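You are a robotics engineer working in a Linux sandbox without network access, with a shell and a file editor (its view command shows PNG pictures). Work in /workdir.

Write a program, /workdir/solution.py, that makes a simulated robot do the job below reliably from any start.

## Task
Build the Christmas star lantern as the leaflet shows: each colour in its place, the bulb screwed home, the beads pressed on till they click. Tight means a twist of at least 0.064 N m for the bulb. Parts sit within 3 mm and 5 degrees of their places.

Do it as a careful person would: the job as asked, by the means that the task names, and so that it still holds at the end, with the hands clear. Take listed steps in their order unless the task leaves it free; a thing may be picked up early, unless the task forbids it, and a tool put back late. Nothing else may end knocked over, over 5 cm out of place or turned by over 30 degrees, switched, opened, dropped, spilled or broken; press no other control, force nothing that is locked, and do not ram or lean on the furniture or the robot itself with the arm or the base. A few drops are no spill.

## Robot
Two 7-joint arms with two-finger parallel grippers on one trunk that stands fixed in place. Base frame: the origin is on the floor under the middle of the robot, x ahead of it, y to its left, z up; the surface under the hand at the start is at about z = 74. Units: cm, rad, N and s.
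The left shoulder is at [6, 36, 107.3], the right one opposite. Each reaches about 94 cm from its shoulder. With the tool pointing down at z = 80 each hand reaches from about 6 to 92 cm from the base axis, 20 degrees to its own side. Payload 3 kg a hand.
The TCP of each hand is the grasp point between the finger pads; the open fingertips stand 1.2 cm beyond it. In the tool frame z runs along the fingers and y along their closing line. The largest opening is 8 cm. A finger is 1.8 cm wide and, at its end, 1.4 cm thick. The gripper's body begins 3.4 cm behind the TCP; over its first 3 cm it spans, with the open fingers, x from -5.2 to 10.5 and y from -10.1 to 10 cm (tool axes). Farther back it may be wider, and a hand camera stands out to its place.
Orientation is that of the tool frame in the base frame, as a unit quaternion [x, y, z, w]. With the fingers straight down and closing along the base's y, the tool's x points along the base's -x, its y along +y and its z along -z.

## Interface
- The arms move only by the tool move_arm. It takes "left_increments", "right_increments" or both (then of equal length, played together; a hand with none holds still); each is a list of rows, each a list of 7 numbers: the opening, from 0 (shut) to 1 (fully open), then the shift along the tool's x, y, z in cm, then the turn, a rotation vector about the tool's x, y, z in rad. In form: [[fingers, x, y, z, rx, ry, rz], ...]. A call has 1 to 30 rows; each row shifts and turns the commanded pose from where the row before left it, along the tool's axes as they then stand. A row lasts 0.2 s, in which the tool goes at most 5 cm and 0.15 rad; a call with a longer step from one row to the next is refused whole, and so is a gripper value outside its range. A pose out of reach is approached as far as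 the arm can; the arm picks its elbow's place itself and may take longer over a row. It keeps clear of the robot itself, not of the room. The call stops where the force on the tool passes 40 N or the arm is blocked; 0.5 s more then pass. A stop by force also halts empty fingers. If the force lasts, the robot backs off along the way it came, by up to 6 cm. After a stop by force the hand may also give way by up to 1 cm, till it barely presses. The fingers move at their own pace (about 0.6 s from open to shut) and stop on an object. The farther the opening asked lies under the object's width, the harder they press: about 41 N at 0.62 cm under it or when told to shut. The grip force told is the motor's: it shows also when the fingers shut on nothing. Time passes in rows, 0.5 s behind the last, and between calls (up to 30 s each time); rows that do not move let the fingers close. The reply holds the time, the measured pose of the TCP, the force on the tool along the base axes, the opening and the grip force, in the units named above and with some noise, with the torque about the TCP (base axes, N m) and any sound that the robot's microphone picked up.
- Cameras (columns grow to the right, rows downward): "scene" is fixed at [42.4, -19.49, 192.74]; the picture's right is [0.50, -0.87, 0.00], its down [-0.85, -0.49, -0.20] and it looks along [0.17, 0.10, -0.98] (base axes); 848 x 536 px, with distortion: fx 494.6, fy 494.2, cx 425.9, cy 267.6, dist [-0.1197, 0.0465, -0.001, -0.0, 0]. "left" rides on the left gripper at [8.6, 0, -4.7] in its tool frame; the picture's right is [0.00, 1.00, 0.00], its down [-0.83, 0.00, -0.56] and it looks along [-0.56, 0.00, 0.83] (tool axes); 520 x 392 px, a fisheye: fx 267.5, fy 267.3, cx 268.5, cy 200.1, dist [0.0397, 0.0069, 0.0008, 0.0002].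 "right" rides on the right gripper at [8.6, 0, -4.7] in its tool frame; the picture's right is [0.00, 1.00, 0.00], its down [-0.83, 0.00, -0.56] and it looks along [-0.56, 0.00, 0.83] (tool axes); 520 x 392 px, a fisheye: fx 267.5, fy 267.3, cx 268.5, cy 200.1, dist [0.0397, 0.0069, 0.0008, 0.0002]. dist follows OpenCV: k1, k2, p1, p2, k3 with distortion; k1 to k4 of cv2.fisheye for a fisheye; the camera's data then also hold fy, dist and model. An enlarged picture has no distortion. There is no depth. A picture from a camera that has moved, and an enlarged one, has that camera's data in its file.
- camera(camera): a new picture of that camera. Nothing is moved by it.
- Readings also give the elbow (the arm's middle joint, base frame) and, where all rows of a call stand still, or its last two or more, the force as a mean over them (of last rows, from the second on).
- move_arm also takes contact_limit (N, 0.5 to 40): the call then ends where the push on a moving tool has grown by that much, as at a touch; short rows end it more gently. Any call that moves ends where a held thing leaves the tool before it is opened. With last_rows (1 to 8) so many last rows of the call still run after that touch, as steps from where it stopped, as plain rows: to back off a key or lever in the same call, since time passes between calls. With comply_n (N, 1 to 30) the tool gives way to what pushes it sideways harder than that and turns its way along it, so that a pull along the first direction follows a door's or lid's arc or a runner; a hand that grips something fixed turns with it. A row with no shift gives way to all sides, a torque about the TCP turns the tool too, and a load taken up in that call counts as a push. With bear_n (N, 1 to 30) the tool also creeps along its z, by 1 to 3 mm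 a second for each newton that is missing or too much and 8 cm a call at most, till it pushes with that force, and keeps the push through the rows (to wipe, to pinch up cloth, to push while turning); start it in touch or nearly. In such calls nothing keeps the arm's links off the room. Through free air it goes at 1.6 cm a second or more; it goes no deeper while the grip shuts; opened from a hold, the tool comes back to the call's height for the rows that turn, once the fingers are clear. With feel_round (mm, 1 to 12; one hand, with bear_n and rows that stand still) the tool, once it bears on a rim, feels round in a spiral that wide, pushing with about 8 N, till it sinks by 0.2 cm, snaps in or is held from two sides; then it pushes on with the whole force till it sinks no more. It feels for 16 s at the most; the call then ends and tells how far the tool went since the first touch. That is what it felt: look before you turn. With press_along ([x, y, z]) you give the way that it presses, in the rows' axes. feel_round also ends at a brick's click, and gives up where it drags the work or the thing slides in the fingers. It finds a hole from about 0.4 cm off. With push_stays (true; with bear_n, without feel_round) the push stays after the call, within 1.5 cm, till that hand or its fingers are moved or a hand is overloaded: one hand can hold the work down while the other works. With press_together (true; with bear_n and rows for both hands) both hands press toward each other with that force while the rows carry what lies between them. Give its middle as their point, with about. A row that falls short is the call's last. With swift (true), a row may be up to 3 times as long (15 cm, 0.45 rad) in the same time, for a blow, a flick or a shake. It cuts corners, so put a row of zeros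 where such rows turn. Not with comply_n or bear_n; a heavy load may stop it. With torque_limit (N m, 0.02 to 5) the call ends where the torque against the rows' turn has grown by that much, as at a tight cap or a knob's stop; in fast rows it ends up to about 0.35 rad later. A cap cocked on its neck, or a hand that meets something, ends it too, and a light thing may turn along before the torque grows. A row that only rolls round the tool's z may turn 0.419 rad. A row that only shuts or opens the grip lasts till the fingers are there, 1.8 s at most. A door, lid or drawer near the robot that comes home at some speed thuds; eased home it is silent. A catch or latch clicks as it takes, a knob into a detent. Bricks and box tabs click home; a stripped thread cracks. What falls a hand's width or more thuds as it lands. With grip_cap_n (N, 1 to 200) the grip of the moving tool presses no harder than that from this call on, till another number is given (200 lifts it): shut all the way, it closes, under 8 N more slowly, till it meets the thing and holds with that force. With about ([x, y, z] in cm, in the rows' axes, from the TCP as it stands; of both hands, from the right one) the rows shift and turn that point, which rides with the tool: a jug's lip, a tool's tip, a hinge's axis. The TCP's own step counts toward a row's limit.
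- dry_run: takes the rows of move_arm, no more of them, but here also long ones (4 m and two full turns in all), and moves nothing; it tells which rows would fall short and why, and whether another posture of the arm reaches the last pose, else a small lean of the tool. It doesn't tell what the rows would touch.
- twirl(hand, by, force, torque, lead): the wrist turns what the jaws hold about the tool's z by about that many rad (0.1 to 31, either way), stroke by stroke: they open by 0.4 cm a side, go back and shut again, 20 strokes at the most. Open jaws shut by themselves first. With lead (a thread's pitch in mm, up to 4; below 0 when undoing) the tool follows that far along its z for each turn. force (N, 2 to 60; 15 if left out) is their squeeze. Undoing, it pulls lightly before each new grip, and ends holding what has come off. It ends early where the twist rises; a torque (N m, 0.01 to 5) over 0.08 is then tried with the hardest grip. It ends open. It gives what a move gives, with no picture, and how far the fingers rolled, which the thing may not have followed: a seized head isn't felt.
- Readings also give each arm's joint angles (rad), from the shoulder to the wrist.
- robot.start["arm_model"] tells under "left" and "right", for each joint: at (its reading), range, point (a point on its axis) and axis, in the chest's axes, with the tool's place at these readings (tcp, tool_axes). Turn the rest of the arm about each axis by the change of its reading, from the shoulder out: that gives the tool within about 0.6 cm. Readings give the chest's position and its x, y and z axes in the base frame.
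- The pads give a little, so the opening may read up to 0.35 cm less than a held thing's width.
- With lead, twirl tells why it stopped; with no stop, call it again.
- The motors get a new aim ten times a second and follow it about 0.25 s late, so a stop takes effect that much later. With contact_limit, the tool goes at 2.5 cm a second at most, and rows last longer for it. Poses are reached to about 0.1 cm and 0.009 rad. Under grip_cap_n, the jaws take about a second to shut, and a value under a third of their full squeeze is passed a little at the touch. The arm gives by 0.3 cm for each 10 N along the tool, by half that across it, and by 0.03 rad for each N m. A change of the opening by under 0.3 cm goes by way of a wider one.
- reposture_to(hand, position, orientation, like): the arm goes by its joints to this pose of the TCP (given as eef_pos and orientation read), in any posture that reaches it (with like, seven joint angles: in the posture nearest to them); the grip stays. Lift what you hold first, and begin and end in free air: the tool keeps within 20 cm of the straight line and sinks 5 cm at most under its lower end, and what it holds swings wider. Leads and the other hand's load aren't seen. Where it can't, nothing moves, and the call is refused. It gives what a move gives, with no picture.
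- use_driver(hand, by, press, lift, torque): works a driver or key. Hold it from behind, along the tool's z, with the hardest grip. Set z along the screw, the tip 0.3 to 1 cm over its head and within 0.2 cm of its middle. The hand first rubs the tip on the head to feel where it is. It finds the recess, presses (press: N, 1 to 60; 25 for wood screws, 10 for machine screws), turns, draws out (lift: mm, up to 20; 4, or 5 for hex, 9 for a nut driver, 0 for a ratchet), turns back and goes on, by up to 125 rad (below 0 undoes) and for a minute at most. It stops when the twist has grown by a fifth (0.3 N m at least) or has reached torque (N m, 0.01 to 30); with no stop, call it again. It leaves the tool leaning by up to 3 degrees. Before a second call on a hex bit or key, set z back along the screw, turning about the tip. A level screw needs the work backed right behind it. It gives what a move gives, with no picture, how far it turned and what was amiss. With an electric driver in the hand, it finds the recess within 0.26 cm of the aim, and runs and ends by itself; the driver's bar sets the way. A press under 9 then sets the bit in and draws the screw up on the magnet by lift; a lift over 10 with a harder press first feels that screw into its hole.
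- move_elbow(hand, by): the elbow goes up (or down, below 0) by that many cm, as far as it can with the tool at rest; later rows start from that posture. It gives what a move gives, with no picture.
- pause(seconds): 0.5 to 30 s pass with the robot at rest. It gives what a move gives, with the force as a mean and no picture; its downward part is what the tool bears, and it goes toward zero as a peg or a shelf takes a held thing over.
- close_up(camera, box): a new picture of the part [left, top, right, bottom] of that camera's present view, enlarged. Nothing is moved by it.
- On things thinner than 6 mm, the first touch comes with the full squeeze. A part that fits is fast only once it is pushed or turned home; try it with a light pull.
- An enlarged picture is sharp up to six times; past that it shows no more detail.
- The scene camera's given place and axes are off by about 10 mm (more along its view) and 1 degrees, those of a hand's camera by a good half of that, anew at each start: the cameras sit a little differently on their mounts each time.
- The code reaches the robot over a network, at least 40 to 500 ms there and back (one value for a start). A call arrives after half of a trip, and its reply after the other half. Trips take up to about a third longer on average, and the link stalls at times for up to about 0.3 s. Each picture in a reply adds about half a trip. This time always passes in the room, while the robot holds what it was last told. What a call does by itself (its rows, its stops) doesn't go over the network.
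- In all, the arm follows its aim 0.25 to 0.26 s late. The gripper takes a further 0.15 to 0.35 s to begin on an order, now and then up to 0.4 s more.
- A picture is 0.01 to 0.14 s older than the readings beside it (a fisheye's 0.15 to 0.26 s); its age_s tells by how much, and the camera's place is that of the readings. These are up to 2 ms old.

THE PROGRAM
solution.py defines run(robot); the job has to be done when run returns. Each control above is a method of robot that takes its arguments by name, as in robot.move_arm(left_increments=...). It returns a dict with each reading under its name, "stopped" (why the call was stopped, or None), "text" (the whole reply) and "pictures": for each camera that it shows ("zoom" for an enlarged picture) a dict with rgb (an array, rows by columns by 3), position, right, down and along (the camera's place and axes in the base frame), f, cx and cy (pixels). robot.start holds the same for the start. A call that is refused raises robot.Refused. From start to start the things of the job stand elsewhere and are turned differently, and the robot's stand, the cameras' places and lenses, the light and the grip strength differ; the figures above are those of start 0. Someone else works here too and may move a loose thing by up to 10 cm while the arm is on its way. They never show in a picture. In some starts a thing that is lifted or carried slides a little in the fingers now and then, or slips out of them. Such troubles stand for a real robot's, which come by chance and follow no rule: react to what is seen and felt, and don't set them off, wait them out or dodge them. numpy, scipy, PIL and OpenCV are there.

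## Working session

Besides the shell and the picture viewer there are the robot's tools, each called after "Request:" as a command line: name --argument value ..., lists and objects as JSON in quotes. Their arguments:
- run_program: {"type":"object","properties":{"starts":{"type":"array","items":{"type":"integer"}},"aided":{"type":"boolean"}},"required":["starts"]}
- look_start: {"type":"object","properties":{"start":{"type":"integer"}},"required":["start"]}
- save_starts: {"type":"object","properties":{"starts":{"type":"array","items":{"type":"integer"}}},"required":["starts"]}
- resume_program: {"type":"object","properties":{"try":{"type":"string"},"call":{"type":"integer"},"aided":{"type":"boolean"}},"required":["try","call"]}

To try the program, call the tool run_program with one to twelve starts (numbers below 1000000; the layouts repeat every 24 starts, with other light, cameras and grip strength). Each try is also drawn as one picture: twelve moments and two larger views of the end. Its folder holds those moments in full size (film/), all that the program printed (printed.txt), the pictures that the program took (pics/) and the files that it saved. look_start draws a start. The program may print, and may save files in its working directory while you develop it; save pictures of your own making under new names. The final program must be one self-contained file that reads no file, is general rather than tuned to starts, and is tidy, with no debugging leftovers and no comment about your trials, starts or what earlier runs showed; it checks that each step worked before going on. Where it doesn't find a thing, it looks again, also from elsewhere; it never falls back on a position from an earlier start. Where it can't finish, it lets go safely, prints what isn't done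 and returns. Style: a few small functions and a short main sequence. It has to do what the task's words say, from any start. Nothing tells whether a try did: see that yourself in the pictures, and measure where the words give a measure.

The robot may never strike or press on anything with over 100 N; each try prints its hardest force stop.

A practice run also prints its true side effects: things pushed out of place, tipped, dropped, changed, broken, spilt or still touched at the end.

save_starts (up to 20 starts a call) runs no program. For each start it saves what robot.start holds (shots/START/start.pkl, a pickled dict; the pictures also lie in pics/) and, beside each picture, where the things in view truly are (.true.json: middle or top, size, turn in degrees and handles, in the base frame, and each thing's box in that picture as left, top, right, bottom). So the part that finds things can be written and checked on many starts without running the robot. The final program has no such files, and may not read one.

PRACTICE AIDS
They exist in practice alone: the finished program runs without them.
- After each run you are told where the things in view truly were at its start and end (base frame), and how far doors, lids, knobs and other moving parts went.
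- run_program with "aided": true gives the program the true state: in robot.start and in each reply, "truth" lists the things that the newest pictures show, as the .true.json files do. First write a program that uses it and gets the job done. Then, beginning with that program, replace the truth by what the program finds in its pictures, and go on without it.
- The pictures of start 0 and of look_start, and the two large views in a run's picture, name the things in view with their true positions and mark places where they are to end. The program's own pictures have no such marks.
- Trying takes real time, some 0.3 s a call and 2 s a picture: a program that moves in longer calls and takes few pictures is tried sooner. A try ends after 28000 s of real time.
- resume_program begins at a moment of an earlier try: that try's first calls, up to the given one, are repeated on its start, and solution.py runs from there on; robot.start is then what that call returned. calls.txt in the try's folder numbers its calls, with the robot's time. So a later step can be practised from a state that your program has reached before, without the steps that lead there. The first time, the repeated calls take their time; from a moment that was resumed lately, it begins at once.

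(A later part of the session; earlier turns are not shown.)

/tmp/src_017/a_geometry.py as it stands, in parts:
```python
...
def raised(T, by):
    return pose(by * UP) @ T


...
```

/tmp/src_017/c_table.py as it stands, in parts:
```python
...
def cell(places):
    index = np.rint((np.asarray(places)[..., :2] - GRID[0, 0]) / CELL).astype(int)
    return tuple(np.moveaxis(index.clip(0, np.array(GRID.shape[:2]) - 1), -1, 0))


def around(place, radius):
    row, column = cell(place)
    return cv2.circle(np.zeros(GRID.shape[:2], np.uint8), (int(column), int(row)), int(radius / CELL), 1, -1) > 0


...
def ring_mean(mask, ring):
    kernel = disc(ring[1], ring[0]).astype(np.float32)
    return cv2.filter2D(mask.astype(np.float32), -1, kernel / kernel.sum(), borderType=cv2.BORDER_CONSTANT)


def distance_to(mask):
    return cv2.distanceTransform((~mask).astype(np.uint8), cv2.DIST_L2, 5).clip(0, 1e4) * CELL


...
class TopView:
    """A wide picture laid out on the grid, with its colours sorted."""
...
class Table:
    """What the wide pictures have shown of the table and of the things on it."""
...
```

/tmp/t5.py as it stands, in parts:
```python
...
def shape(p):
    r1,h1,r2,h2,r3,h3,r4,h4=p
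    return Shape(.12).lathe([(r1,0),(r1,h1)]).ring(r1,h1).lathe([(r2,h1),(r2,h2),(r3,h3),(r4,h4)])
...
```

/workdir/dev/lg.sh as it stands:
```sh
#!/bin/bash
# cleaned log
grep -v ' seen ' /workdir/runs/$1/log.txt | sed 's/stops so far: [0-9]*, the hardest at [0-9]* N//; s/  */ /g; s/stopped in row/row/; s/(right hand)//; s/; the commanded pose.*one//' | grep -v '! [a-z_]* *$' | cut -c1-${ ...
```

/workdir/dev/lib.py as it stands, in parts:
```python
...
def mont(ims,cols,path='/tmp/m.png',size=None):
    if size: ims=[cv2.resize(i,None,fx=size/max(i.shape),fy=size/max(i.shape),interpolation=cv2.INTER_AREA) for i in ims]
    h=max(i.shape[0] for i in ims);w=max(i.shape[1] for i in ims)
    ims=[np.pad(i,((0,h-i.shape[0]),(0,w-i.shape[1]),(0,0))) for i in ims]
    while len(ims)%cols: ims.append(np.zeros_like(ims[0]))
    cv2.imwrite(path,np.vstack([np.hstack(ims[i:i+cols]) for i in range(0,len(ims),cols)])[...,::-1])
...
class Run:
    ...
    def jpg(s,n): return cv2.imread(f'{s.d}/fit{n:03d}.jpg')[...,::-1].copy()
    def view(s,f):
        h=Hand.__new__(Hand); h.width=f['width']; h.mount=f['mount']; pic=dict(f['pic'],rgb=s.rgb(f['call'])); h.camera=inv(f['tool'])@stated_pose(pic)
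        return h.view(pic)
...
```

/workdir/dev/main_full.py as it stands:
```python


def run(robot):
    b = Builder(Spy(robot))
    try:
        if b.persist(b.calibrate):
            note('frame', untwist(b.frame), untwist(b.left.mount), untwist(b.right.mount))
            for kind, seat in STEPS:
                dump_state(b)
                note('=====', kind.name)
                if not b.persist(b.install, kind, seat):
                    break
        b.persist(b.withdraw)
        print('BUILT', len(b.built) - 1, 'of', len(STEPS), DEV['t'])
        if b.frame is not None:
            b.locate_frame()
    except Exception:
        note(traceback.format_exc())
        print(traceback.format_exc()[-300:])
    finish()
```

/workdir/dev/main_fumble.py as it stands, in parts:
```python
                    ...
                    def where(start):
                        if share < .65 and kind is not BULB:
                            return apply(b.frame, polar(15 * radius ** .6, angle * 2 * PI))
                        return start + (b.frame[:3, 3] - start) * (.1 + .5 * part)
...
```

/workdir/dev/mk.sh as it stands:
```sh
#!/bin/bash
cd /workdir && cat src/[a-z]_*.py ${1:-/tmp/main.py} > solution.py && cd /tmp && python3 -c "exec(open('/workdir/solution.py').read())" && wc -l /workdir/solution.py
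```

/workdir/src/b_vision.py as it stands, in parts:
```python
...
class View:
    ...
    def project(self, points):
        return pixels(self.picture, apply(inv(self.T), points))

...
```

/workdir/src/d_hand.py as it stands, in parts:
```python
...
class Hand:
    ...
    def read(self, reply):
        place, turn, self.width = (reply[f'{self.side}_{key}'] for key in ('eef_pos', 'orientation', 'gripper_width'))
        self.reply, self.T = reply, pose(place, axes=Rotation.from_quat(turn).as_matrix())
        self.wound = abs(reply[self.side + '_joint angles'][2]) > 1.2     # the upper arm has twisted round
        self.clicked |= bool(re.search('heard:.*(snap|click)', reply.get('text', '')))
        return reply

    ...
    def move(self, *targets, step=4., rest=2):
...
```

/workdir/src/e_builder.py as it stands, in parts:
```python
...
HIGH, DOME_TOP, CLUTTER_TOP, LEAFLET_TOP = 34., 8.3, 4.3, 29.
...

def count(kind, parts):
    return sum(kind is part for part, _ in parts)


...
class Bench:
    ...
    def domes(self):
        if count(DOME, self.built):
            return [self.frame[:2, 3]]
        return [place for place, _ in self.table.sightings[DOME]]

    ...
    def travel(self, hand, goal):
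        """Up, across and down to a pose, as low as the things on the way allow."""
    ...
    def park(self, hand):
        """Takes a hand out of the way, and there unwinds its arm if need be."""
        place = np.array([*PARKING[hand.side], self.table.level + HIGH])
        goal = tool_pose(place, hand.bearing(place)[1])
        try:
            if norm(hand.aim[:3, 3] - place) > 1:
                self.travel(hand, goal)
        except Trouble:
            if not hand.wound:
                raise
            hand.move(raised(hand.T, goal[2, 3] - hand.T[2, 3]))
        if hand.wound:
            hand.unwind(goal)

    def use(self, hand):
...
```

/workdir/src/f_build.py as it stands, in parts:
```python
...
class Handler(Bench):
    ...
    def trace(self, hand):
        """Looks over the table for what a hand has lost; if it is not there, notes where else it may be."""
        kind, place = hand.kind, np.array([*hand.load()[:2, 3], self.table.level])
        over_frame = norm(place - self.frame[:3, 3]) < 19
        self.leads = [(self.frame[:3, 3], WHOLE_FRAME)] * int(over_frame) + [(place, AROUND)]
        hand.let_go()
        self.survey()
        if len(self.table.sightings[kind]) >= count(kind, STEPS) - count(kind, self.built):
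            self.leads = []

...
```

```bash
cd /workdir; sed -i 's/def count(kind, parts)/def tally(kind, parts)/; s/count(DOME, /tally(DOME, /; s/count(kind, STEPS) - count(kind, self.built)/tally(kind, STEPS) - tally(kind, self.built)/' src/*.py
python3 - <<'E'
def sub(path, old, new):
    s = open(path).read()
    assert s.count(old) == 1, (path, old, s.count(old))
    open(path, 'w').write(s.replace(old, new))
sub('src/e_builder.py', """        try:
            if norm(hand.aim[:3, 3] - place) > 1:
                self.travel(hand, goal)
        except Trouble:
            if not hand.wound:
                raise
            hand.move(raised(hand.T, goal[2, 3] - hand.T[2, 3]))
        if hand.wound:
""", """        try:
            if norm(hand.aim[:3, 3] - place) > 1:
                self.travel(hand, goal)
        except Trouble:
            if not hand.wound or hand.T[2, 3] < self.table.level + HIGH / 2:
                raise
        if hand.wound:
""")
E
dev/mk.sh dev/main_full.py
```

```text
1593 /workdir/solution.py
```

Request:
run_program --starts '[110,111,112,113]' --aided true

```text
start 110: the program ran to its end; ended at 941 s after 409 calls; force stops 0; side effects: none; picture: runs/019_start110/film.png
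truly, at the start (base frame, cm): lantern frame middle [63.2, -29.9, 76.1], turned -91.0 degrees; star point middle [46.9, -51.1, 75.4], turned -96.0 degrees; fan pane middle [76.2, 14.2, 75.4], turned 179.0 degrees; star point middle [49.9, -62.8, 75.4], turned 57.0 degrees; fan pane middle [54.0, -1.7, 75.4], turned -9.0 degrees; star point middle [48.4, -80.7, 75.4], turned 158.0 degrees; fan pane middle [67.2, -9.5, 75.4], turned -95.0 degrees; star point middle [50.5, -72.3, 75.4], turned -91.0 degrees; fan pane middle [83.4, -1.2, 75.4], turned -67.0 degrees; star point middle [50.4, -11.8, 75.4], turned -84.0 degrees; fan pane middle [60.5, 16.9, 75.4], turned -50.0 degrees; shell dome middle [68.3, -59.2, 77.7], turned -61.0 degrees; reflector middle [75.5, -12.2, 74.7], turned 103.0 degrees; hoop middle [68.9, -62.1, 74.4], turned -85.0 degrees; bulb middle [60.0, -9.0, 76.0], turned 141.0 degrees; bead middle [45.1, -21.1, 74.8], turned -9.0 degrees
truly, at the end (base frame, cm): lantern frame middle [62.7, -30.3, 76.1], turned -92.0 degrees; star point middle [68.4, -30.5, 76.0], turned -93.0 degrees; fan pane middle [67.4, -35.1, 76.0], turned -129.0 degrees; star point middle [55.5, -25.8, 76.0], turned 52.0 degrees; fan pane middle [58.3, -37.7, 76.0], turned 159.0 degrees; star point middle [55.1, -34.3, 76.0], turned 124.0 degrees; fan pane middle [53.3, -30.1, 76.0], turned 88.0 degrees; star point middle [63.7, -23.5, 76.0], turned -20.0 degrees; fan pane middle [58.9, -22.6, 76.0], turned 16.0 degrees; star point middle [63.2, -37.3, 76.0], turned -165.0 degrees; fan pane middle [67.8, -25.8, 76.0], turned -56.0 degrees; shell dome middle [60.7, -30.2, 78.3], turned -92.0 degrees; reflector middle [61.2, -30.3, 75.2], turned 23.0 degrees; hoop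 middle [61.2, -30.3, 76.7], turned -92.0 degrees; bulb middle [61.2, -30.3, 77.0], turned 111.0 degrees; bead middle [65.1, -19.7, 78.0], turned -9.0 degrees
Mishap: the reflector is no longer there.
BUILT 19 of 19 937.0

start 111: the program ran to its end; ended at 528 s after 193 calls; force stops 0; side effects: none; picture: runs/019_start111/film.png
truly, at the start (base frame, cm): lantern frame middle [64.0, -15.0, 76.1], turned -90.0 degrees; star point middle [45.1, -32.9, 75.4], turned 16.0 degrees; fan pane middle [74.2, 22.0, 75.4], turned -93.0 degrees; star point middle [48.7, -40.7, 75.4], turned -93.0 degrees; fan pane middle [55.7, 4.9, 75.4], turned -83.0 degrees; star point middle [48.7, -49.3, 75.4], turned -91.0 degrees; fan pane middle [63.9, 10.2, 75.4], turned -85.0 degrees; star point middle [47.3, -57.7, 75.4], turned -140.0 degrees; fan pane middle [76.8, 7.5, 75.4], turned -129.0 degrees; star point middle [46.1, 16.4, 75.4], turned -61.0 degrees; fan pane middle [60.7, 25.8, 75.4], turned -178.0 degrees; shell dome middle [66.2, -50.3, 77.7], turned -48.0 degrees; reflector middle [90.1, 15.8, 74.7], turned 92.0 degrees; hoop middle [67.6, -48.6, 74.4], turned -85.0 degrees; bulb middle [64.2, 36.1, 76.0], turned 35.0 degrees; bead middle [80.8, 20.5, 74.8], turned 101.0 degrees
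truly, at the end (base frame, cm): lantern frame middle [64.0, -15.0, 76.1], turned -90.0 degrees; star point middle [45.1, -32.9, 75.4], turned 16.0 degrees; fan pane middle [74.2, 22.0, 75.4], turned -93.0 degrees; star point middle [48.7, -40.7, 75.4], turned -93.0 degrees; fan pane middle [55.7, 4.9, 75.4], turned -83.0 degrees; star point middle [48.7, -49.3, 75.4], turned -91.0 degrees; fan pane middle [63.9, 10.2, 75.4], turned -85.0 degrees; star point middle [47.3, -57.7, 75.4], turned -140.0 degrees; fan pane middle [76.8, 7.5, 75.4], turned -129.0 degrees; star point middle [46.1, 16.4, 75.4], turned -61.0 degrees; fan pane middle [60.7, 25.8, 75.4], turned -178.0 degrees; shell dome middle [66.2, -50.3, 77.7], turned -48.0 degrees; reflector middle [90.1, 15.8, 74.7], turned 92.0 degrees; hoop middle [67.6, -48.6, 74.4], turned -85.0 degrees; bulb middle [64.2, 36.1, 76.0], turned 35.0 degrees; bead middle [80.8, 20.5, 74.8], turned 101.0 degrees
Mishap: no reflector was made out.
Mishap: the reflector is no longer there.
Mishap: the reflector is no longer there.
Mishap: the reflector is no longer there.
Mishap: no reflector was made out.
BUILT 0 of 19 522.4

start 112: the program ran to its end; ended at 1314 s after 626 calls; force stops 0; side effects: none; picture: runs/019_start112/film.png
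truly, at the start (base frame, cm): lantern frame middle [59.4, -19.0, 76.1], turned -87.0 degrees; star point middle [47.9, -37.5, 75.4], turned -146.0 degrees; fan pane middle [84.0, 23.9, 75.4], turned 152.0 degrees; star point middle [49.1, -46.0, 75.4], turned -95.0 degrees; fan pane middle [55.2, 1.8, 75.4], turned -92.0 degrees; star point middle [48.9, -57.2, 75.4], turned -85.0 degrees; fan pane middle [65.2, 1.3, 75.4], turned 95.0 degrees; star point middle [46.7, -71.6, 75.4], turned 178.0 degrees; fan pane middle [86.4, 5.9, 75.4], turned 88.0 degrees; star point middle [48.5, 31.3, 75.4], turned -12.0 degrees; fan pane middle [67.6, 23.3, 75.4], turned -78.0 degrees; shell dome middle [71.5, -54.1, 77.7], turned -87.0 degrees; reflector middle [49.5, 12.3, 74.7], turned -87.0 degrees; hoop middle [68.5, -52.1, 74.4], turned -78.0 degrees; bulb middle [73.7, 2.7, 76.0], turned 36.0 degrees; bead middle [57.7, 30.7, 74.8], turned -117.0 degrees
truly, at the end (base frame, cm): lantern frame middle [59.1, -19.3, 76.1], turned -88.0 degrees; star point middle [64.7, -19.0, 76.0], turned -88.0 degrees; fan pane middle [64.1, -23.9, 76.0], turned -124.0 degrees; star point middle [59.5, -12.3, 76.0], turned -16.0 degrees; fan pane middle [54.8, -11.8, 76.0], turned 20.0 degrees; star point middle [51.5, -15.5, 76.0], turned 56.0 degrees; fan pane middle [49.6, -19.6, 76.0], turned 92.0 degrees; star point middle [60.1, -26.1, 76.0], turned -160.0 degrees; fan pane middle [55.3, -27.0, 76.0], turned 164.0 degrees; star point middle [51.8, -23.8, 76.0], turned 129.0 degrees; fan pane middle [63.8, -14.5, 76.0], turned -52.0 degrees; shell dome middle [57.4, -19.8, 78.3], turned -16.0 degrees; hoop middle [57.5, -19.4, 76.7], turned -88.0 degrees; bead middle [60.6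, -8.5, 78.0], turned -123.0 degrees; bead middle [68.8, -18.9, 78.0], turned 149.0 degrees; bead middle [48.7, -26.3, 78.0], turned -137.0 degrees
BUILT 19 of 19 1308.1

start 113: the program ran to its end; ended at 1080 s after 475 calls; force stops 0; side effects: none; picture: runs/019_start113/film.png
truly, at the start (base frame, cm): lantern frame middle [66.1, -26.2, 76.1], turned -89.0 degrees; star point middle [45.9, -37.7, 75.4], turned 92.0 degrees; fan pane middle [80.6, 17.7, 75.4], turned 44.0 degrees; star point middle [50.3, -47.7, 75.4], turned -76.0 degrees; fan pane middle [62.8, 0.6, 75.4], turned -112.0 degrees; star point middle [50.5, -60.0, 75.4], turned -70.0 degrees; fan pane middle [87.1, 0.0, 75.4], turned 151.0 degrees; star point middle [50.7, -68.9, 75.4], turned 112.0 degrees; fan pane middle [72.9, -4.7, 75.4], turned -77.0 degrees; star point middle [51.0, -3.9, 75.4], turned -63.0 degrees; fan pane middle [56.9, 26.5, 75.4], turned 121.0 degrees; shell dome middle [67.8, -55.2, 77.7], turned -67.0 degrees; reflector middle [69.3, 14.8, 74.7], turned -61.0 degrees; hoop middle [70.7, -55.9, 74.4], turned -79.0 degrees; bulb middle [46.6, -11.3, 76.0], turned 119.0 degrees; bead middle [44.6, 7.3, 74.8], turned 71.0 degrees
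truly, at the end (base frame, cm): lantern frame middle [65.7, -26.9, 76.1], turned -90.0 degrees; star point middle [71.4, -26.9, 76.0], turned -89.0 degrees; fan pane middle [70.5, -22.3, 76.0], turned -54.0 degrees; star point middle [58.3, -31.2, 76.0], turned 126.0 degrees; fan pane middle [61.5, -34.5, 76.0], turned 161.0 degrees; star point middle [58.3, -22.7, 76.0], turned 55.0 degrees; fan pane middle [56.3, -26.9, 76.0], turned 89.0 degrees; star point middle [66.4, -20.0, 76.0], turned -18.0 degrees; fan pane middle [61.7, -19.3, 76.0], turned 18.0 degrees; star point middle [66.4, -33.8, 76.0], turned -162.0 degrees; fan pane middle [70.7, -31.5, 76.0], turned -126.0 degrees; shell dome middle [63.7, -26.9, 78.3], turned -90.0 degrees; reflector middle [64.1, -26.9, 75.2], turned -118.0 degrees; hoop middle [64.2, -26.9, 76.7], turned -90.0 degrees; bulb middle [64.2, -26.9, 77.0], turned 122.0 degrees; bead middle [55.0, -20.3, 78.0], turned 62.0 degrees
Mishap: the frame is no longer where it was.
BUILT 19 of 19 1076.6
```

```bash
cd /workdir; W=190 dev/lg.sh 019_start111 | grep -v "! " | sed -n '12,60p'; grep " seen " runs/019_start111/log.txt | sed 's/.*\(\[[0-9]* [0-9]*s\]\).*\(ref:[^a-z]*\).*/\1 \2/' | cut -c1-100 | head -12; python3 - <<'E'
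exec(open('/workdir/dev/lib.py').read())
r=Run('019_start111')
ns=[f['n'] for f in r.fits if f.get('name')=='reflector']
print(ns)
mont([r.jpg(n) for n in ns[:12]],4,size=380)
E
```

```text
[21 50s] move l [ 36. 50. 108. 0. 0. 0.44] err [ 0.122 0.046 -0.3 0.001 -0.004 0.003] w 8.0 J [-0.367, -0.714, -0.065]
[22 54s] move r [53.35 -8.64 93.87 -0.07 -0.07 -0.75] err [-0.003 0.071 0.04 0.003 -0. -0.002] w 8.01 J [0.134, 0.187, 0.412]
[23 54s] any#3 sight_frame frame 0.75 at [ 62.6 -15.27 74.01] moved [ 1.271 0.784 0.005 0. -0. -0.004]
[23 54s] fit#4 sight_frame frame 0.76 at [ 62.57 -15.25 74.04] moved [ 0.01 0.029 0.03 0.004 -0.002 -0.001]
[24 62s] move r [ 62.05 -24.88 94.86 0. 0. 1.65] err [ 0.089 0.157 -0.002 -0. 0.006 0.003] w 8.01 J [-0.318, 0.251, 0.527]
[25 62s] any#5 sight_frame frame 0.75 at [ 62.69 -14.69 74. ] moved [ 1.362 1.36 0.003 -0. 0. 1.253]
[25 62s] fit#6 sight_frame frame 0.76 at [ 62.69 -14.71 74.03] moved [-0.017 -0.006 0.023 0.001 0.005 0.001]
[26 68s] move r [ 60.94 -16.25 93.72 -0.12 0.33 0.35] err [-0.047 0.028 0.091 0.004 -0. 0.002] w 8.01 J [0.038, 0.48, 0.354]
[27 68s] any#7 sight_frame frame 0.75 at [ 62.79 -15.09 73.99] moved [ 1.46 0.967 -0.01 -0. 0. -0.003]
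[27 68s] fit#8 sight_frame frame 0.74 at [ 62.8 -15.08 73.94] moved [ 0.01 -0.011 -0.047 0.004 0.005 -0.001]
[27 68s] frame [ 62.533 -14.961 74.062 0. 0. -0.008] [ 1.5 0.431 -0.222 -0.005 -0.002 -0.001] [ 0.272 -0.305 -0.164 -0.004 -0.003 0.004]
[27 68s] ===== reflector
[30 76s] move r [ 40. -12. 108.06 0. 0. 0. ] err [ 0.01 -0.14 0.042 0. -0.006 0.002] w 8.01 J [0.098, -0.466, 0.475]
[32 79s] move r [ 62. -14. 108.06 0. 0. 0. ] err [ 0.05 -0.29 0.142 0. -0.006 0.002] w 8.01 J [-0.033, 0.161, 0.428]
[36 85s] move r [ 62. -60. 108.06 0. 0. -0. ] err [ 0.09 -0.05 -0.008 -0.006 0. -0.008] w 8.01 J [-0.44, 0.178, 0.035]
[38 88s] move r [ 42. -75. 108.06 0. 0. 0. ] err [-0.2 0.21 0.082 -0.006 0. -0.008] w 8.01 J [-0.642, -0.056, -0.176]
[40 91s] move r [ 44. -56. 108.06 0. 0. -0.48] err [ 0.224 -0.005 -0.028 0. 0. -0.006] w 8.01 J [-0.595, -0.374, 0.103]
[43 98s] move l [ 62. 0. 108.06 0. 0. 0. ] err [ 0.06 -0.22 0.042 -0.008 0.002 -0.002] w 8.0 J [0.166, 0.407, 0.499]
[47 103s] move l [ 64. 34. 108.06 0. 0. -0. ] err [-0.09 -0.04 -0.038 0.002 -0.002 0.002] w 8.0 J [-0.232, 0.096, 0.274]
[51 109s] move l [ 40. 18. 108.06 0. 0. 0. ] err [-0.02 -0.07 0.102 0.002 -0.002 0.002] w 8.0 J [-0.042, -0.578, 0.482]
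[55 130s] move l [ 36. 50. 108.06 0. 0. 0.44] err [-0.083 -0.083 -0.058 0.005 -0.003 0.003] w 8.0 J [-0.443, -0.702, 0.007]
[58 135s] move r [ 48. -30. 108.06 0. 0. -0. ] err [-0.03 -0.15 0.022 -0.002 -0.002 0. ] w 8.01 J [-0.284, -0.414, 0.391]
[62 140s] move r [ 64. -35. 108.06 0. 0. 0. ] err [-0.07 0.08 0.082 0.006 0.004 0. ] w 8.01 J [-0.344, 0.101, 0.377]
[66 146s] move r [ 48. -62. 108.06 0. 0. 0. ] err [-0.06 -0.05 0.162 0.002 0.002 -0.004] w 8.01 J [-0.59, -0.162, 0.035]
[70 151s] move r [ 44. -56. 108.06 0. 0. -0.48] err [-0.088 0.091 -0.008 -0.004 -0.001 0. ] w 8.01 J [-0.653, -0.368, 0.157]
[73 157s] move l [ 48. 0. 108.06 0. 0. 0. ] err [ 0.08 0.05 -0.008 0.002 -0.002 0.004] w 8.0 J [-0.091, 0.009, 0.801]
[75 160s] move l [ 66. 14. 108.06 0. 0. 0. ] err [ 0.08 0.13 -0.238 0.002 -0.002 -0.004] w 8.0 J [-0.188, 0.316, 0.614]
[79 166s] move l [ 48. 27. 108.06 0. 0. -0. ] err [-0.08 -0.02 -0.038 0.002 -0.002 0.004] w 8.0 J [-0.339, -0.417, 0.508]
[80 166s] TROUBLE no reflector was made out
[81 181s] move l [ 36. 50. 108.06 0. 0. 0.44] err [-0.05 -0.178 -0.078 -0.002 -0. 0.003] w 8.0 J [-0.6, -0.71, 0.154]
[82 184s] move r [ 58.82 -22.11 104.56 0. 0. 0.26] err [ 0.206 0.013 -0.148 -0.002 -0. 0.002] w 8.01 J [-0.258, 0.016, 0.518]
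[84 186s] move r [ 55.05 -11.98 104.56 0. 0. 0.46] err [-0.081 0.056 -0.088 -0.002 -0. 0.001] w 8.01 J [-0.147, 0.028, 0.606]
[85 186s] fit#9 check_frame frame 0.74 at [ 62.42 -14.97 74.06] moved [-0.116 -0.008 0.002 -0. -0. -0. ]
[85 186s] way#10 hunt reflector 0.43 at [54.33 0.87 76.48] moved [-8.271 15.874 2.421 1.018 0.665 2.576]
[85 186s] way#11 hunt reflector 0.43 at [54.33 0.87 76.48] moved [-8.271 15.874 2.421 1.018 0.665 2.576]
[85 186s] tilt 0.87, 5678 places, 35 s [([90.1, 15.8, 74.7], 0)]
[86 219s] move r [51.76 -5.62 94.06 0. 0. 0.59] err [-0.047 -0.098 0.022 -0.006 -0.002 -0.001] w 8.01 J [-0.103, 0.232, 0.695]
[90 223s] move r [45.22 3. 94.06 0. 0. 0.78] err [ 0.025 -0.022 -0.018 -0.002 -0.001 0.001] w 8.01 J [0.031, 0.257, 0.763]
[91 223s] way#12 hunt reflector 0.45 at [54.26 1.93 75.96] moved [-0.136 1.126 1.901 0.611 0.816 1.61 ]
[91 223s] way#13 hunt reflector 0.45 at [54.26 1.93 75.96] moved [-0.136 1.126 1.901 0.611 0.816 1.61 ]
[91 223s] tilt 0.90, 78 places, 13 s [([90.1, 15.8, 74.7], 0)]
[94 245s] move r [55.68 2.25 81.64 0.06 -0.08 3.8 ] err [ 0.058 -0.231 -0.05 -0.005 0.002 -0.001] w 6.4 J [-0.192, 0.878, 0.901]
[95 245s] fit#14 pick reflector 0.04 at [54.6 1.85 75.88] moved [-0.137 -0.263 0.195 0.01 -0.012 0.001]
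[95 245s] TROUBLE the reflector is no longer there
[98 255s] move r [54.05 -7.43 97.56 0. 0. 0.54] err [-0.057 -0.08 -0.068 -0.002 0.001 0.002] w 6.4 J [-0.178, 0.197, 0.731]
[102 259s] move r [47.33 1.07 97.56 0. 0. 0.73] err [ 0.002 0.008 0.072 -0.005 0.002 -0.001] w 6.4 J [-0.061, 0.201, 0.81]
[103 259s] way#15 hunt reflector 0.39 at [54.43 3.14 74.14] moved [ 0.234 1.139 0.083 -0.096 0.784 0.729]
[103 259s] way#16 hunt reflector 0.39 at [54.43 3.14 74.14] moved [ 0.234 1.139 0.083 -0.096 0.784 0.729]
[103 259s] tilt 0.77, 952 places, 18 s [([90.1, 15.8, 74.7], 0)]
[16 25s]   seen fra:(61 -16 1.0) hoo:(67 -49 0.9) dom:(66 -50 0.9) gre:(60 24 1.0),(73 20 1.0) blu:(
[52 109s]   seen fra:(62 -15 1.0) hoo:(68 -49 1.0) dom:(66 -50 0.9) gre:(61 26 1.0),(74 23 1.0) blu:
[80 166s]   seen fra:(62 -15 1.0) hoo:(67 -49 0.9) dom:(66 -50 1.0) gre:(60 26 1.0),(74 22 1.0) blu:
[166 455s]   seen fra:(62 -15 1.0) hoo:(68 -49 1.0) dom:(66 -50 0.9) gre:(60 26 1.0),(74 23 1.0) blu
[187 505s]   seen fra:(62 -15 1.0) hoo:(67 -49 0.9) dom:(66 -50 1.0) gre:(60 26 1.0),(74 22 1.0) blu
[10, 11, 12, 13, 14, 15, 16, 17, 18, 19, 20, 21, 22, 23, 24, 25, 26, 27, 28]
```

```bash
cd /workdir; python3 - <<'E'
exec(open('/workdir/dev/lib.py').read())
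r=Run('019_start111')
wides=[f for f in r.fits if f['who']=='wide']
tb=Table(); 
st=r.states[27]; tb.level=st['table'][0]
m=np.unpackbits(st['table'][1])[:5*GRID.shape[0]*GRID.shape[1]].reshape(5,*GRID.shape[:2]).astype(bool)
tb.wood,tb.paper,tb.leaflet,tb.clutter,tb.top=m
ims=[]
P=np.array([90.1,15.8,75.])
for f in wides[:19]:
    v=r.view(f); tv=TopView(v,tb.level,tb.top&~tb.leaflet)
    c=cell(P)
    if not tv.seen[c]: continue
    k=REFLECTOR; mask=tv.colours['grey']; seen=ring_mean(tv.seen,k.core)
    core=ring_mean(mask,k.core)/(seen+1e-3); halo=ring_mean(tv.colours['any'],k.halo)
    w=around(P,2.5); sc=np.where(w,core-halo,-9); i=np.unravel_index(sc.argmax(),sc.shape)
    print(f['call'],v.T[:3,3].round(0),'slant %.2f core %.2f halo %.2f'%(tv.slant[c],core[i],halo[i]),'top',tb.top[i],'leaf %.1f'%distance_to(tb.leaflet)[i])
    rgb=cv2.remap(v.rgb,v.project(np.dstack([GRID,np.full(GRID.shape[:2],75.2)])).astype(np.float32),None,1)
    sl=np.s_[c[0]-50:c[0]+50,c[1]-50:c[1]+50]
    a=rgb[sl]; b=np.dstack([mask[sl],tv.colours['any'][sl],tb.leaflet[sl]]).astype(np.uint8)*255
    ims+= [cv2.resize(x,None,fx=3,fy=3,interpolation=cv2.INTER_NEAREST) for x in(a,b)]
mont(ims[:16],4)
E
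```

```text
3 [ 39. -30. 113.] slant 1.07 core 0.50 halo 0.12 top True leaf 4.1
5 [ 55. -35. 113.] slant 1.02 core 0.40 halo 0.14 top True leaf 6.7
10 [ 40.  -0. 113.] slant 0.95 core 0.55 halo 0.18 top True leaf 5.5
12 [ 57.  14. 113.] slant 0.72 core 0.47 halo 0.03 top True leaf 5.2
16 [ 39.  27. 113.] slant 0.95 core 0.53 halo 0.00 top True leaf 6.0
33 [ 53. -14. 113.] slant 0.90 core 0.37 halo 0.19 top True leaf 6.9
44 [ 54.   1. 113.] slant 0.80 core 0.31 halo 0.01 top True leaf 5.4
48 [ 56.  35. 113.] slant 0.81 core 0.42 halo 0.02 top True leaf 6.3
52 [ 32.  19. 113.] slant 1.00 core 0.47 halo 0.06 top True leaf 5.4
59 [ 39. -30. 113.] slant 1.07 core 0.48 halo 0.08 top True leaf 6.0
63 [ 55. -35. 113.] slant 1.02 core 0.36 halo 0.13 top True leaf 7.0
76 [ 58.  16. 113.] slant 0.70 core 0.51 halo 0.04 top True leaf 5.8
80 [ 40.  28. 113.] slant 0.94 core 0.48 halo 0.06 top True leaf 5.5
```

View /tmp/m.png

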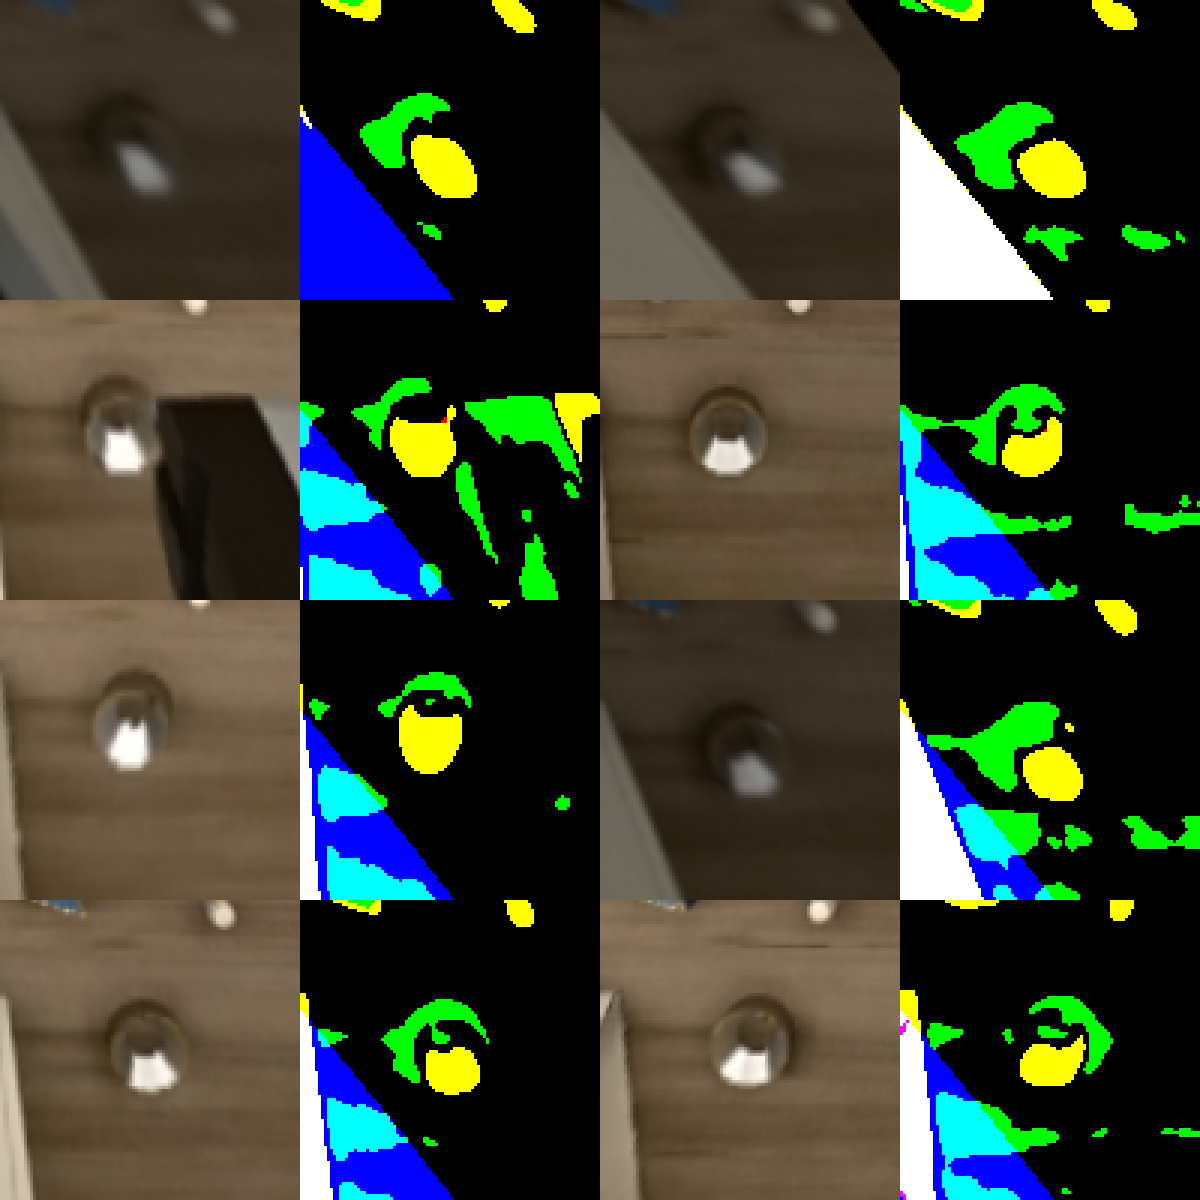

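```bash
cd /workdir; for r in 019_start110 019_start112 019_start113; do echo == $r; W=200 dev/lg.sh $r | grep -E "twirl|twist|reposture|TROUBLE" | cut -c1-150; grep -o "J \[.*" runs/$r/log.txt | awk -F'[][,]' '{a=$4<0?-$4:$4; if(a>m)m=a} END{print "max j3",m}'; done; W=200 dev/lg.sh 019_start113 | grep -B8 -A8 "no longer where" | cut -c1-170
```

```text
== 019_start110
[28 79s] TROUBLE the reflector is no longer there
[62 208s] ! twirl fingers rolled: 18.326 strokes: 7 ['left_mean force', 'right_mean force', 'fingers rolled', 'strokes']
[63 230s] ! twirl fingers rolled: 0.209 strokes: 2 stopped: the twist at the wrist rose to the torque asked for ['left_mean force', 'right_mean force'
[67 238s] twist 1 row 10 : the torque grew by the amount asked [0.7, -0.6, 0.1] [-0.02, 0.0, -0.04]
[72 244s] twist 2 row 3 : the torque grew by the amount asked [-0.2, -0.1, 1.0] [0.01, 0.0, -0.07]
max j3 2.395
== 019_start112
[88 247s] ! twirl fingers rolled: 18.326 strokes: 7 ['left_mean force', 'right_mean force', 'fingers rolled', 'strokes']
[89 269s] ! twirl fingers rolled: 0.384 strokes: 2 stopped: the twist at the wrist rose to the torque asked for ['left_mean force', 'right_mean force'
[93 277s] twist 1 row 10 : the torque grew by the amount asked [0.2, 0.2, 0.0] [-0.04, -0.02, -0.05]
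[98 283s] twist 2 row 3 : the torque grew by the amount asked [-0.2, -2.3, -0.3] [-0.02, -0.03, -0.08]
max j3  2.37
== 019_start113
[71 228s] ! twirl fingers rolled: 18.326 strokes: 7 ['left_mean force', 'right_mean force', 'fingers rolled', 'strokes']
[72 250s] ! twirl fingers rolled: 0.209 strokes: 2 stopped: the twist at the wrist rose to the torque asked for ['left_mean force', 'right_mean force'
[76 258s] twist 1 row 10 : the torque grew by the amount asked [1.5, 1.2, 0.2] [-0.06, 0.02, 0.0]
[81 265s] twist 2 row 2 : the torque grew by the amount asked [0.4, -0.2, 0.4] [-0.02, -0.01, -0.03]
[104 324s] TROUBLE the frame is no longer where it was
max j3 0.871
[99 302s] feel r {'step': 0.1} True err [-0.017 -0.001 -0.906 -0.001 -0.004 -0.001] F [0.3, -0.3, 0.3] w 1.21
[99 302s] off [-0.013 0.036 0.806 0.004 0.002 0.001]
[100 320s] ! move_arm the right tool went since the first touch: [0.04, -0.21, -0.02] 
[100 320s] off [ 0.061 -0.168 0.746 0.006 -0.005 -0.01 ]
[103 324s] move r [ 70.41 -26.36 81.1 -0.01 -0. 1.95] err [-0.038 0.079 -0.006 -0.003 0.003 -0.006] w 1.21 J [-0.223, 0.723, 0.405]
[104 324s] fit#35 carry star point 0.79 at [ 70.32 -26.17 78.27] moved [-0.009 0.059 0.01 0.029 0.003 0.092]
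[104 324s] fit#36 carry star point 0.80 at [ 70.34 -26.16 78.27] moved [ 0.006 0.065 0.013 0.033 -0.005 0.087]
[104 324s] fit#37 check_frame frame 0.35 at [ 64.18 -26.65 74.04] moved [-0.091 -0.161 -0.026 -0. 0. -0.006]
[104 324s] TROUBLE the frame is no longer where it was
[105 331s] move r [ 47.02 -37.56 79.08 0.04 0. -1.26] err [-0.01 0.024 -0.129 0.006 0.002 -0.003] w 1.21 J [0.063, 0.262, -0.07]
[106 331s] fit#38 carry star point 0.82 at [ 46.99 -37.54 76.38] moved [ 0.004 -0.02 0.014 0. -0.001 0.009]
[106 331s] fit#39 carry star point 0.82 at [ 46.97 -37.54 76.39] moved [ 0.025 -0.019 0.021 0.005 -0.01 -0. ]
[107 337s] ! move_arm row 25 : TOUCH 
[107 337s] feel r {'force': 2.5, 'step': 0.1} True err [ 0.084 0.051 -0.31 0.007 0.002 -0.002] F [0.0, -0.4, 0.1] w 1.21
[108 339s] grip r (2.21,) w 2.15 0.0 F [0.8, 0.6, 0.3]
[109 340s] move r [ 47.05 -37.5 81.48 0.04 0.01 -1.27] err [ 0.005 -0.051 0.01 0. -0. 0. ] w 2.15 J [0.098, 0.185, -0.112]
[110 344s] move r [ 41.05 -37.34 95.94 0. 0. -0.04] err [ 0.148 0.031 0.087 0.002 -0.006 -0.002] w 2.15 J [0.155, -0.445, -0.213]
```

```bash
cd /workdir; W=200 dev/lg.sh 019_start113 | sed -n '/^\[81 /,/^\[99 /p;/^\[11[0-9] /p' | cut -c1-150; grep -c reposture runs/019_start11[023]/calls.txt;  for r in 019_start110 019_start112; do echo == $r; W=200 dev/lg.sh $r | grep " move " | sed 's/err.* w / /' | awk -F'J' '{split($2,a,/[][,]/); v=a[4]<0?-a[4]:a[4]; if(v>1.2&&p<=1.2){print q; print l; print $0; print "--"} p=v; q=l; l=$0}' | head -24; done; python3 - <<'E'
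exec(open('/workdir/dev/lib.py').read())
r=Run('019_start113')
mont([r.jpg(n) for n in (28,29,30,33,34,36,37,42,43)],3,size=420)
E
```

```text
[81 265s] ! move_arm row 2 : the torque grew by the amount asked 
[81 265s] twist 2 row 2 : the torque grew by the amount asked [0.4, -0.2, 0.4] [-0.02, -0.01, -0.03]
[82 266s] grip r (3.64,) w 3.67 0.0 F [-0.3, 0.4, -0.7]
[83 268s] move r [ 64.27 -26.49 82.68 -0.01 0.01 0.37] err [-0.016 0.015 -0.04 -0. 0. -0. ] w 3.67 J [0.103, 0.503, 0.059]
[84 268s] fit#26 check_frame frame 0.74 at [ 64.26 -26.5 74.05] moved [-0.311 -0.208 -0.003 -0. 0. -0.005]
[84 268s] fit#27 sits bulb 0.76 at [ 64.29 -26.48 75.06] moved [ 0.029 0.02 0.012 -0.001 0.003 -0. ]
[84 268s] fit#28 sits bulb 0.85 at [ 64.34 -26.44 75.06] moved [ 0.082 0.058 0.014 0.014 -0.02 -0. ]
[84 268s] sits bulb 0.85 [ 0.082 0.058 0.014 0.014 -0.02 -0. ]
[84 268s] ===== star point
[85 272s] move r [ 40.41 -37.7 95.94 0. 0. -0.05] err [ 0.113 0.118 0.047 -0.002 0. 0.001] w 3.67 J [-0.021, -0.456, -0.03]
[87 272s] any#29 inspect star point 0.83 at [ 47.04 -37.56 74.05] moved [ 0.642 0.035 0.013 -0. -0. -3.1 ]
[88 278s] move r [ 63.85 -26.62 93.74 -0.06 0.35 0.16] err [ 0.086 -0.03 0.041 -0.005 0. 0.002] w 3.67 J [0.091, 0.461, 0.079]
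[89 278s] fit#30 check_frame frame 0.76 at [ 64.29 -26.45 74.06] moved [ 0.029 0.053 0.009 0. -0. -0.001]
[90 284s] move r [ 47.04 -37.56 81.45 -0. -0. -1.18] err [-0.018 -0.021 0.03 -0.003 -0.001 -0.001] w 2.92 J [0.087, 0.185, -0.11]
[91 284s] fit#31 pick star point 0.81 at [ 46.99 -37.63 74.04] moved [ 0.06 0.063 -0.005 0. -0. 0.001]
[92 285s] move r [ 46.99 -37.63 78.84 -0. 0. -1.18] err [ 0.02 0.057 -0.005 -0.003 -0.001 -0. ] w 2.92 J [0.068, 0.274, -0.082]
[93 288s] feel r {'step': 0.3} False err [ 0.001 -0.027 0.035 -0.003 -0.001 -0. ] F [0.0, 0.7, 1.2] w 2.92
[94 289s] grip r (0, 200) w 1.19 39.3 F [0.6, -0.4, -0.3]
[95 295s] move r [ 70.41 -26.31 81.13 -0. 0. 1.94] err [-0.059 0.042 0.054 0.003 0.001 0.005] w 1.18 J [-0.234, 0.726, 0.414]
[96 295s] fit#32 carry star point 0.82 at [ 70.37 -26.14 78.22] moved [-0.033 0.048 0.035 0.01 0.005 -0.009]
[96 295s] fit#33 carry star point 0.83 at [ 70.37 -26.13 78.22] moved [-0.036 0.054 0.039 0.017 0.003 -0.013]
[96 295s] fit#34 check_frame frame 0.74 at [ 64.27 -26.49 74.06] moved [-0.025 -0.034 0.005 0. 0. 0.001]
[97 297s] move r [ 70.41 -26.36 79.8 -0.01 -0. 1.95] err [-0.083 0.082 0.053 -0.004 -0.002 -0.001] w 1.17 J [-0.222, 0.752, 0.4]
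[98 299s] feel r {} False err [-0.023 -0.012 0.004 -0.003 -0.005 -0.001] F [-0.2, 0.2, 0.7] w 1.21
[98 299s] off [-0.011 0.035 1.776 0.003 0.005 0.001]
[99 302s] ! move_arm row 13 : TOUCH 
[110 344s] move r [ 41.05 -37.34 95.94 0. 0. -0.04] err [ 0.148 0.031 0.087 0.002 -0.006 -0.002] w 2.15 J [0.155, -0.445, -0.213]
[112 344s] any#40 inspect star point 0.84 at [ 47.02 -37.43 74.04] moved [ 0.621 0.175 -0.002 -0. -0. -3.093]
[113 350s] move r [ 63.85 -26.6 93.75 -0.06 0.35 0.16] err [0.011 0.135 0.092 0.006 0.002 0. ] w 2.15 J [0.267, 0.464, -0.117]
[114 350s] fit#41 check_frame frame 0.74 at [ 64.17 -27.01 74.07] moved [-0.11 -0.522 0.002 0. -0. -0.014]
[115 356s] move r [ 47.02 -37.43 81.44 -0. 0. -1.17] err [ 0.069 -0.048 0.035 0.001 -0.003 -0.004] w 2.96 J [0.284, 0.194, -0.278]
[116 356s] fit#42 pick star point 0.82 at [ 46.97 -37.49 74.03] moved [ 0.053 0.063 -0.002 0. -0. 0.001]
[117 357s] move r [ 46.97 -37.49 78.83 -0. 0. -1.17] err [ 0.162 -0.074 0.044 0.001 -0.003 -0. ] w 2.96 J [0.237, 0.283, -0.209]
[118 360s] feel r {'step': 0.3} False err [ 0.017 -0.037 0.034 0.001 -0.003 -0.003] F [0.0, 0.7, 0.6] w 2.96
[119 361s] grip r (0, 200) w 1.14 39.8 F [0.2, 0.4, 0.7]
runs/019_start110/calls.txt:1
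runs/019_start112/calls.txt:0
runs/019_start113/calls.txt:0
== 019_start110
[242 607s] move r [ 58.28 -37.06 79.47 -0. 0.01 -1.03]  1.18 J [0.812, 0.634, -0.766]
[245 615s] move r [ 58.21 -37.25 81.99 -0. 0.01 -1.03]  2.19 J [0.869, 0.585, -0.841]
[247 620s] move r [ 44. -56. 107.96 0. 0. -0.48]  2.19 J [1.827, 0.504, -2.395]
--
== 019_start112
[290 641s] move r [ 55.13 -12.42 82.12 0.01 0.01 1.74]  2.18 J [-0.414, 0.634, 0.826]
[292 646s] move r [ 40. -12. 108.01 0. 0. 0. ]  2.18 J [-0.473, -0.728, 0.944]
[296 652s] move r [ 62. -14. 108.01 0. 0. 0. ]  2.18 J [-1.649, -0.419, 1.869]
--
[317 685s] move l [ 40. 18. 108.01 0. 0. 0. ]  2.14 J [-0.194, -0.637, 0.611]
[321 705s] move l [ 36. 50. 108.01 0. 0. 0.44]  2.14 J [-0.6, -0.709, 0.143]
[324 711s] move r [58.83 -0.36 97.91 0. 0. 0.59]  2.18 J [-1.63, -0.653, 2.053]
--
[367 812s] move l [58.99 3.75 81.52 0.46 0.37 -0.88]  2.18 J [0.297, 0.963, 0.438]
[370 819s] move l [ 36. 50. 108.01 0. 0. 0.44]  2.18 J [-0.4, -0.696, -0.031]
[373 825s] move r [54.19 0.01 97.91 0. 0. 0.64]  2.21 J [-1.368, -0.744, 1.819]
--
[409 901s] move l [59.16 15.46 81.46 0.06 0.06 -0.69]  2.15 J [0.093, 0.525, 0.276]
[410 905s] move l [ 36. 50. 108.01 0. 0. 0.44]  2.15 J [-0.384, -0.716, -0.047]
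[411 910s] move r [54.88 11.23 97.91 0. 0. 0.77]  2.19 J [-1.461, -1.002, 1.838]
--
[426 940s] move r [ 64.1 -23.54 81.76 -0. 0.01 0.31]  2.21 J [-1.848, -1.134, 1.936]
[428 945s] move r [ 44. -56. 108.01 0. 0. -0.48]  2.21 J [-1.813, -0.958, 1.079]
[431 950s] move r [ 65.71 -52.85 97.01 0. 0. -0.28]  2.21 J [-2.307, -0.951, 1.747]
--
[451 984s] move r [ 57.65 -19.21 86.53 0. 0. 1.05]  2.18 J [-1.676, -0.777, 1.962]
[455 992s] move r [ 44. -56. 108.01 0. 0. -0.48]  2.18 J [-1.733, -0.827, 1.045]
[458 997s] move r [ 62.56 -50.53 104.31 0. 0. -0.25]  2.18 J [-2.129, -0.717, 1.634]
--
```

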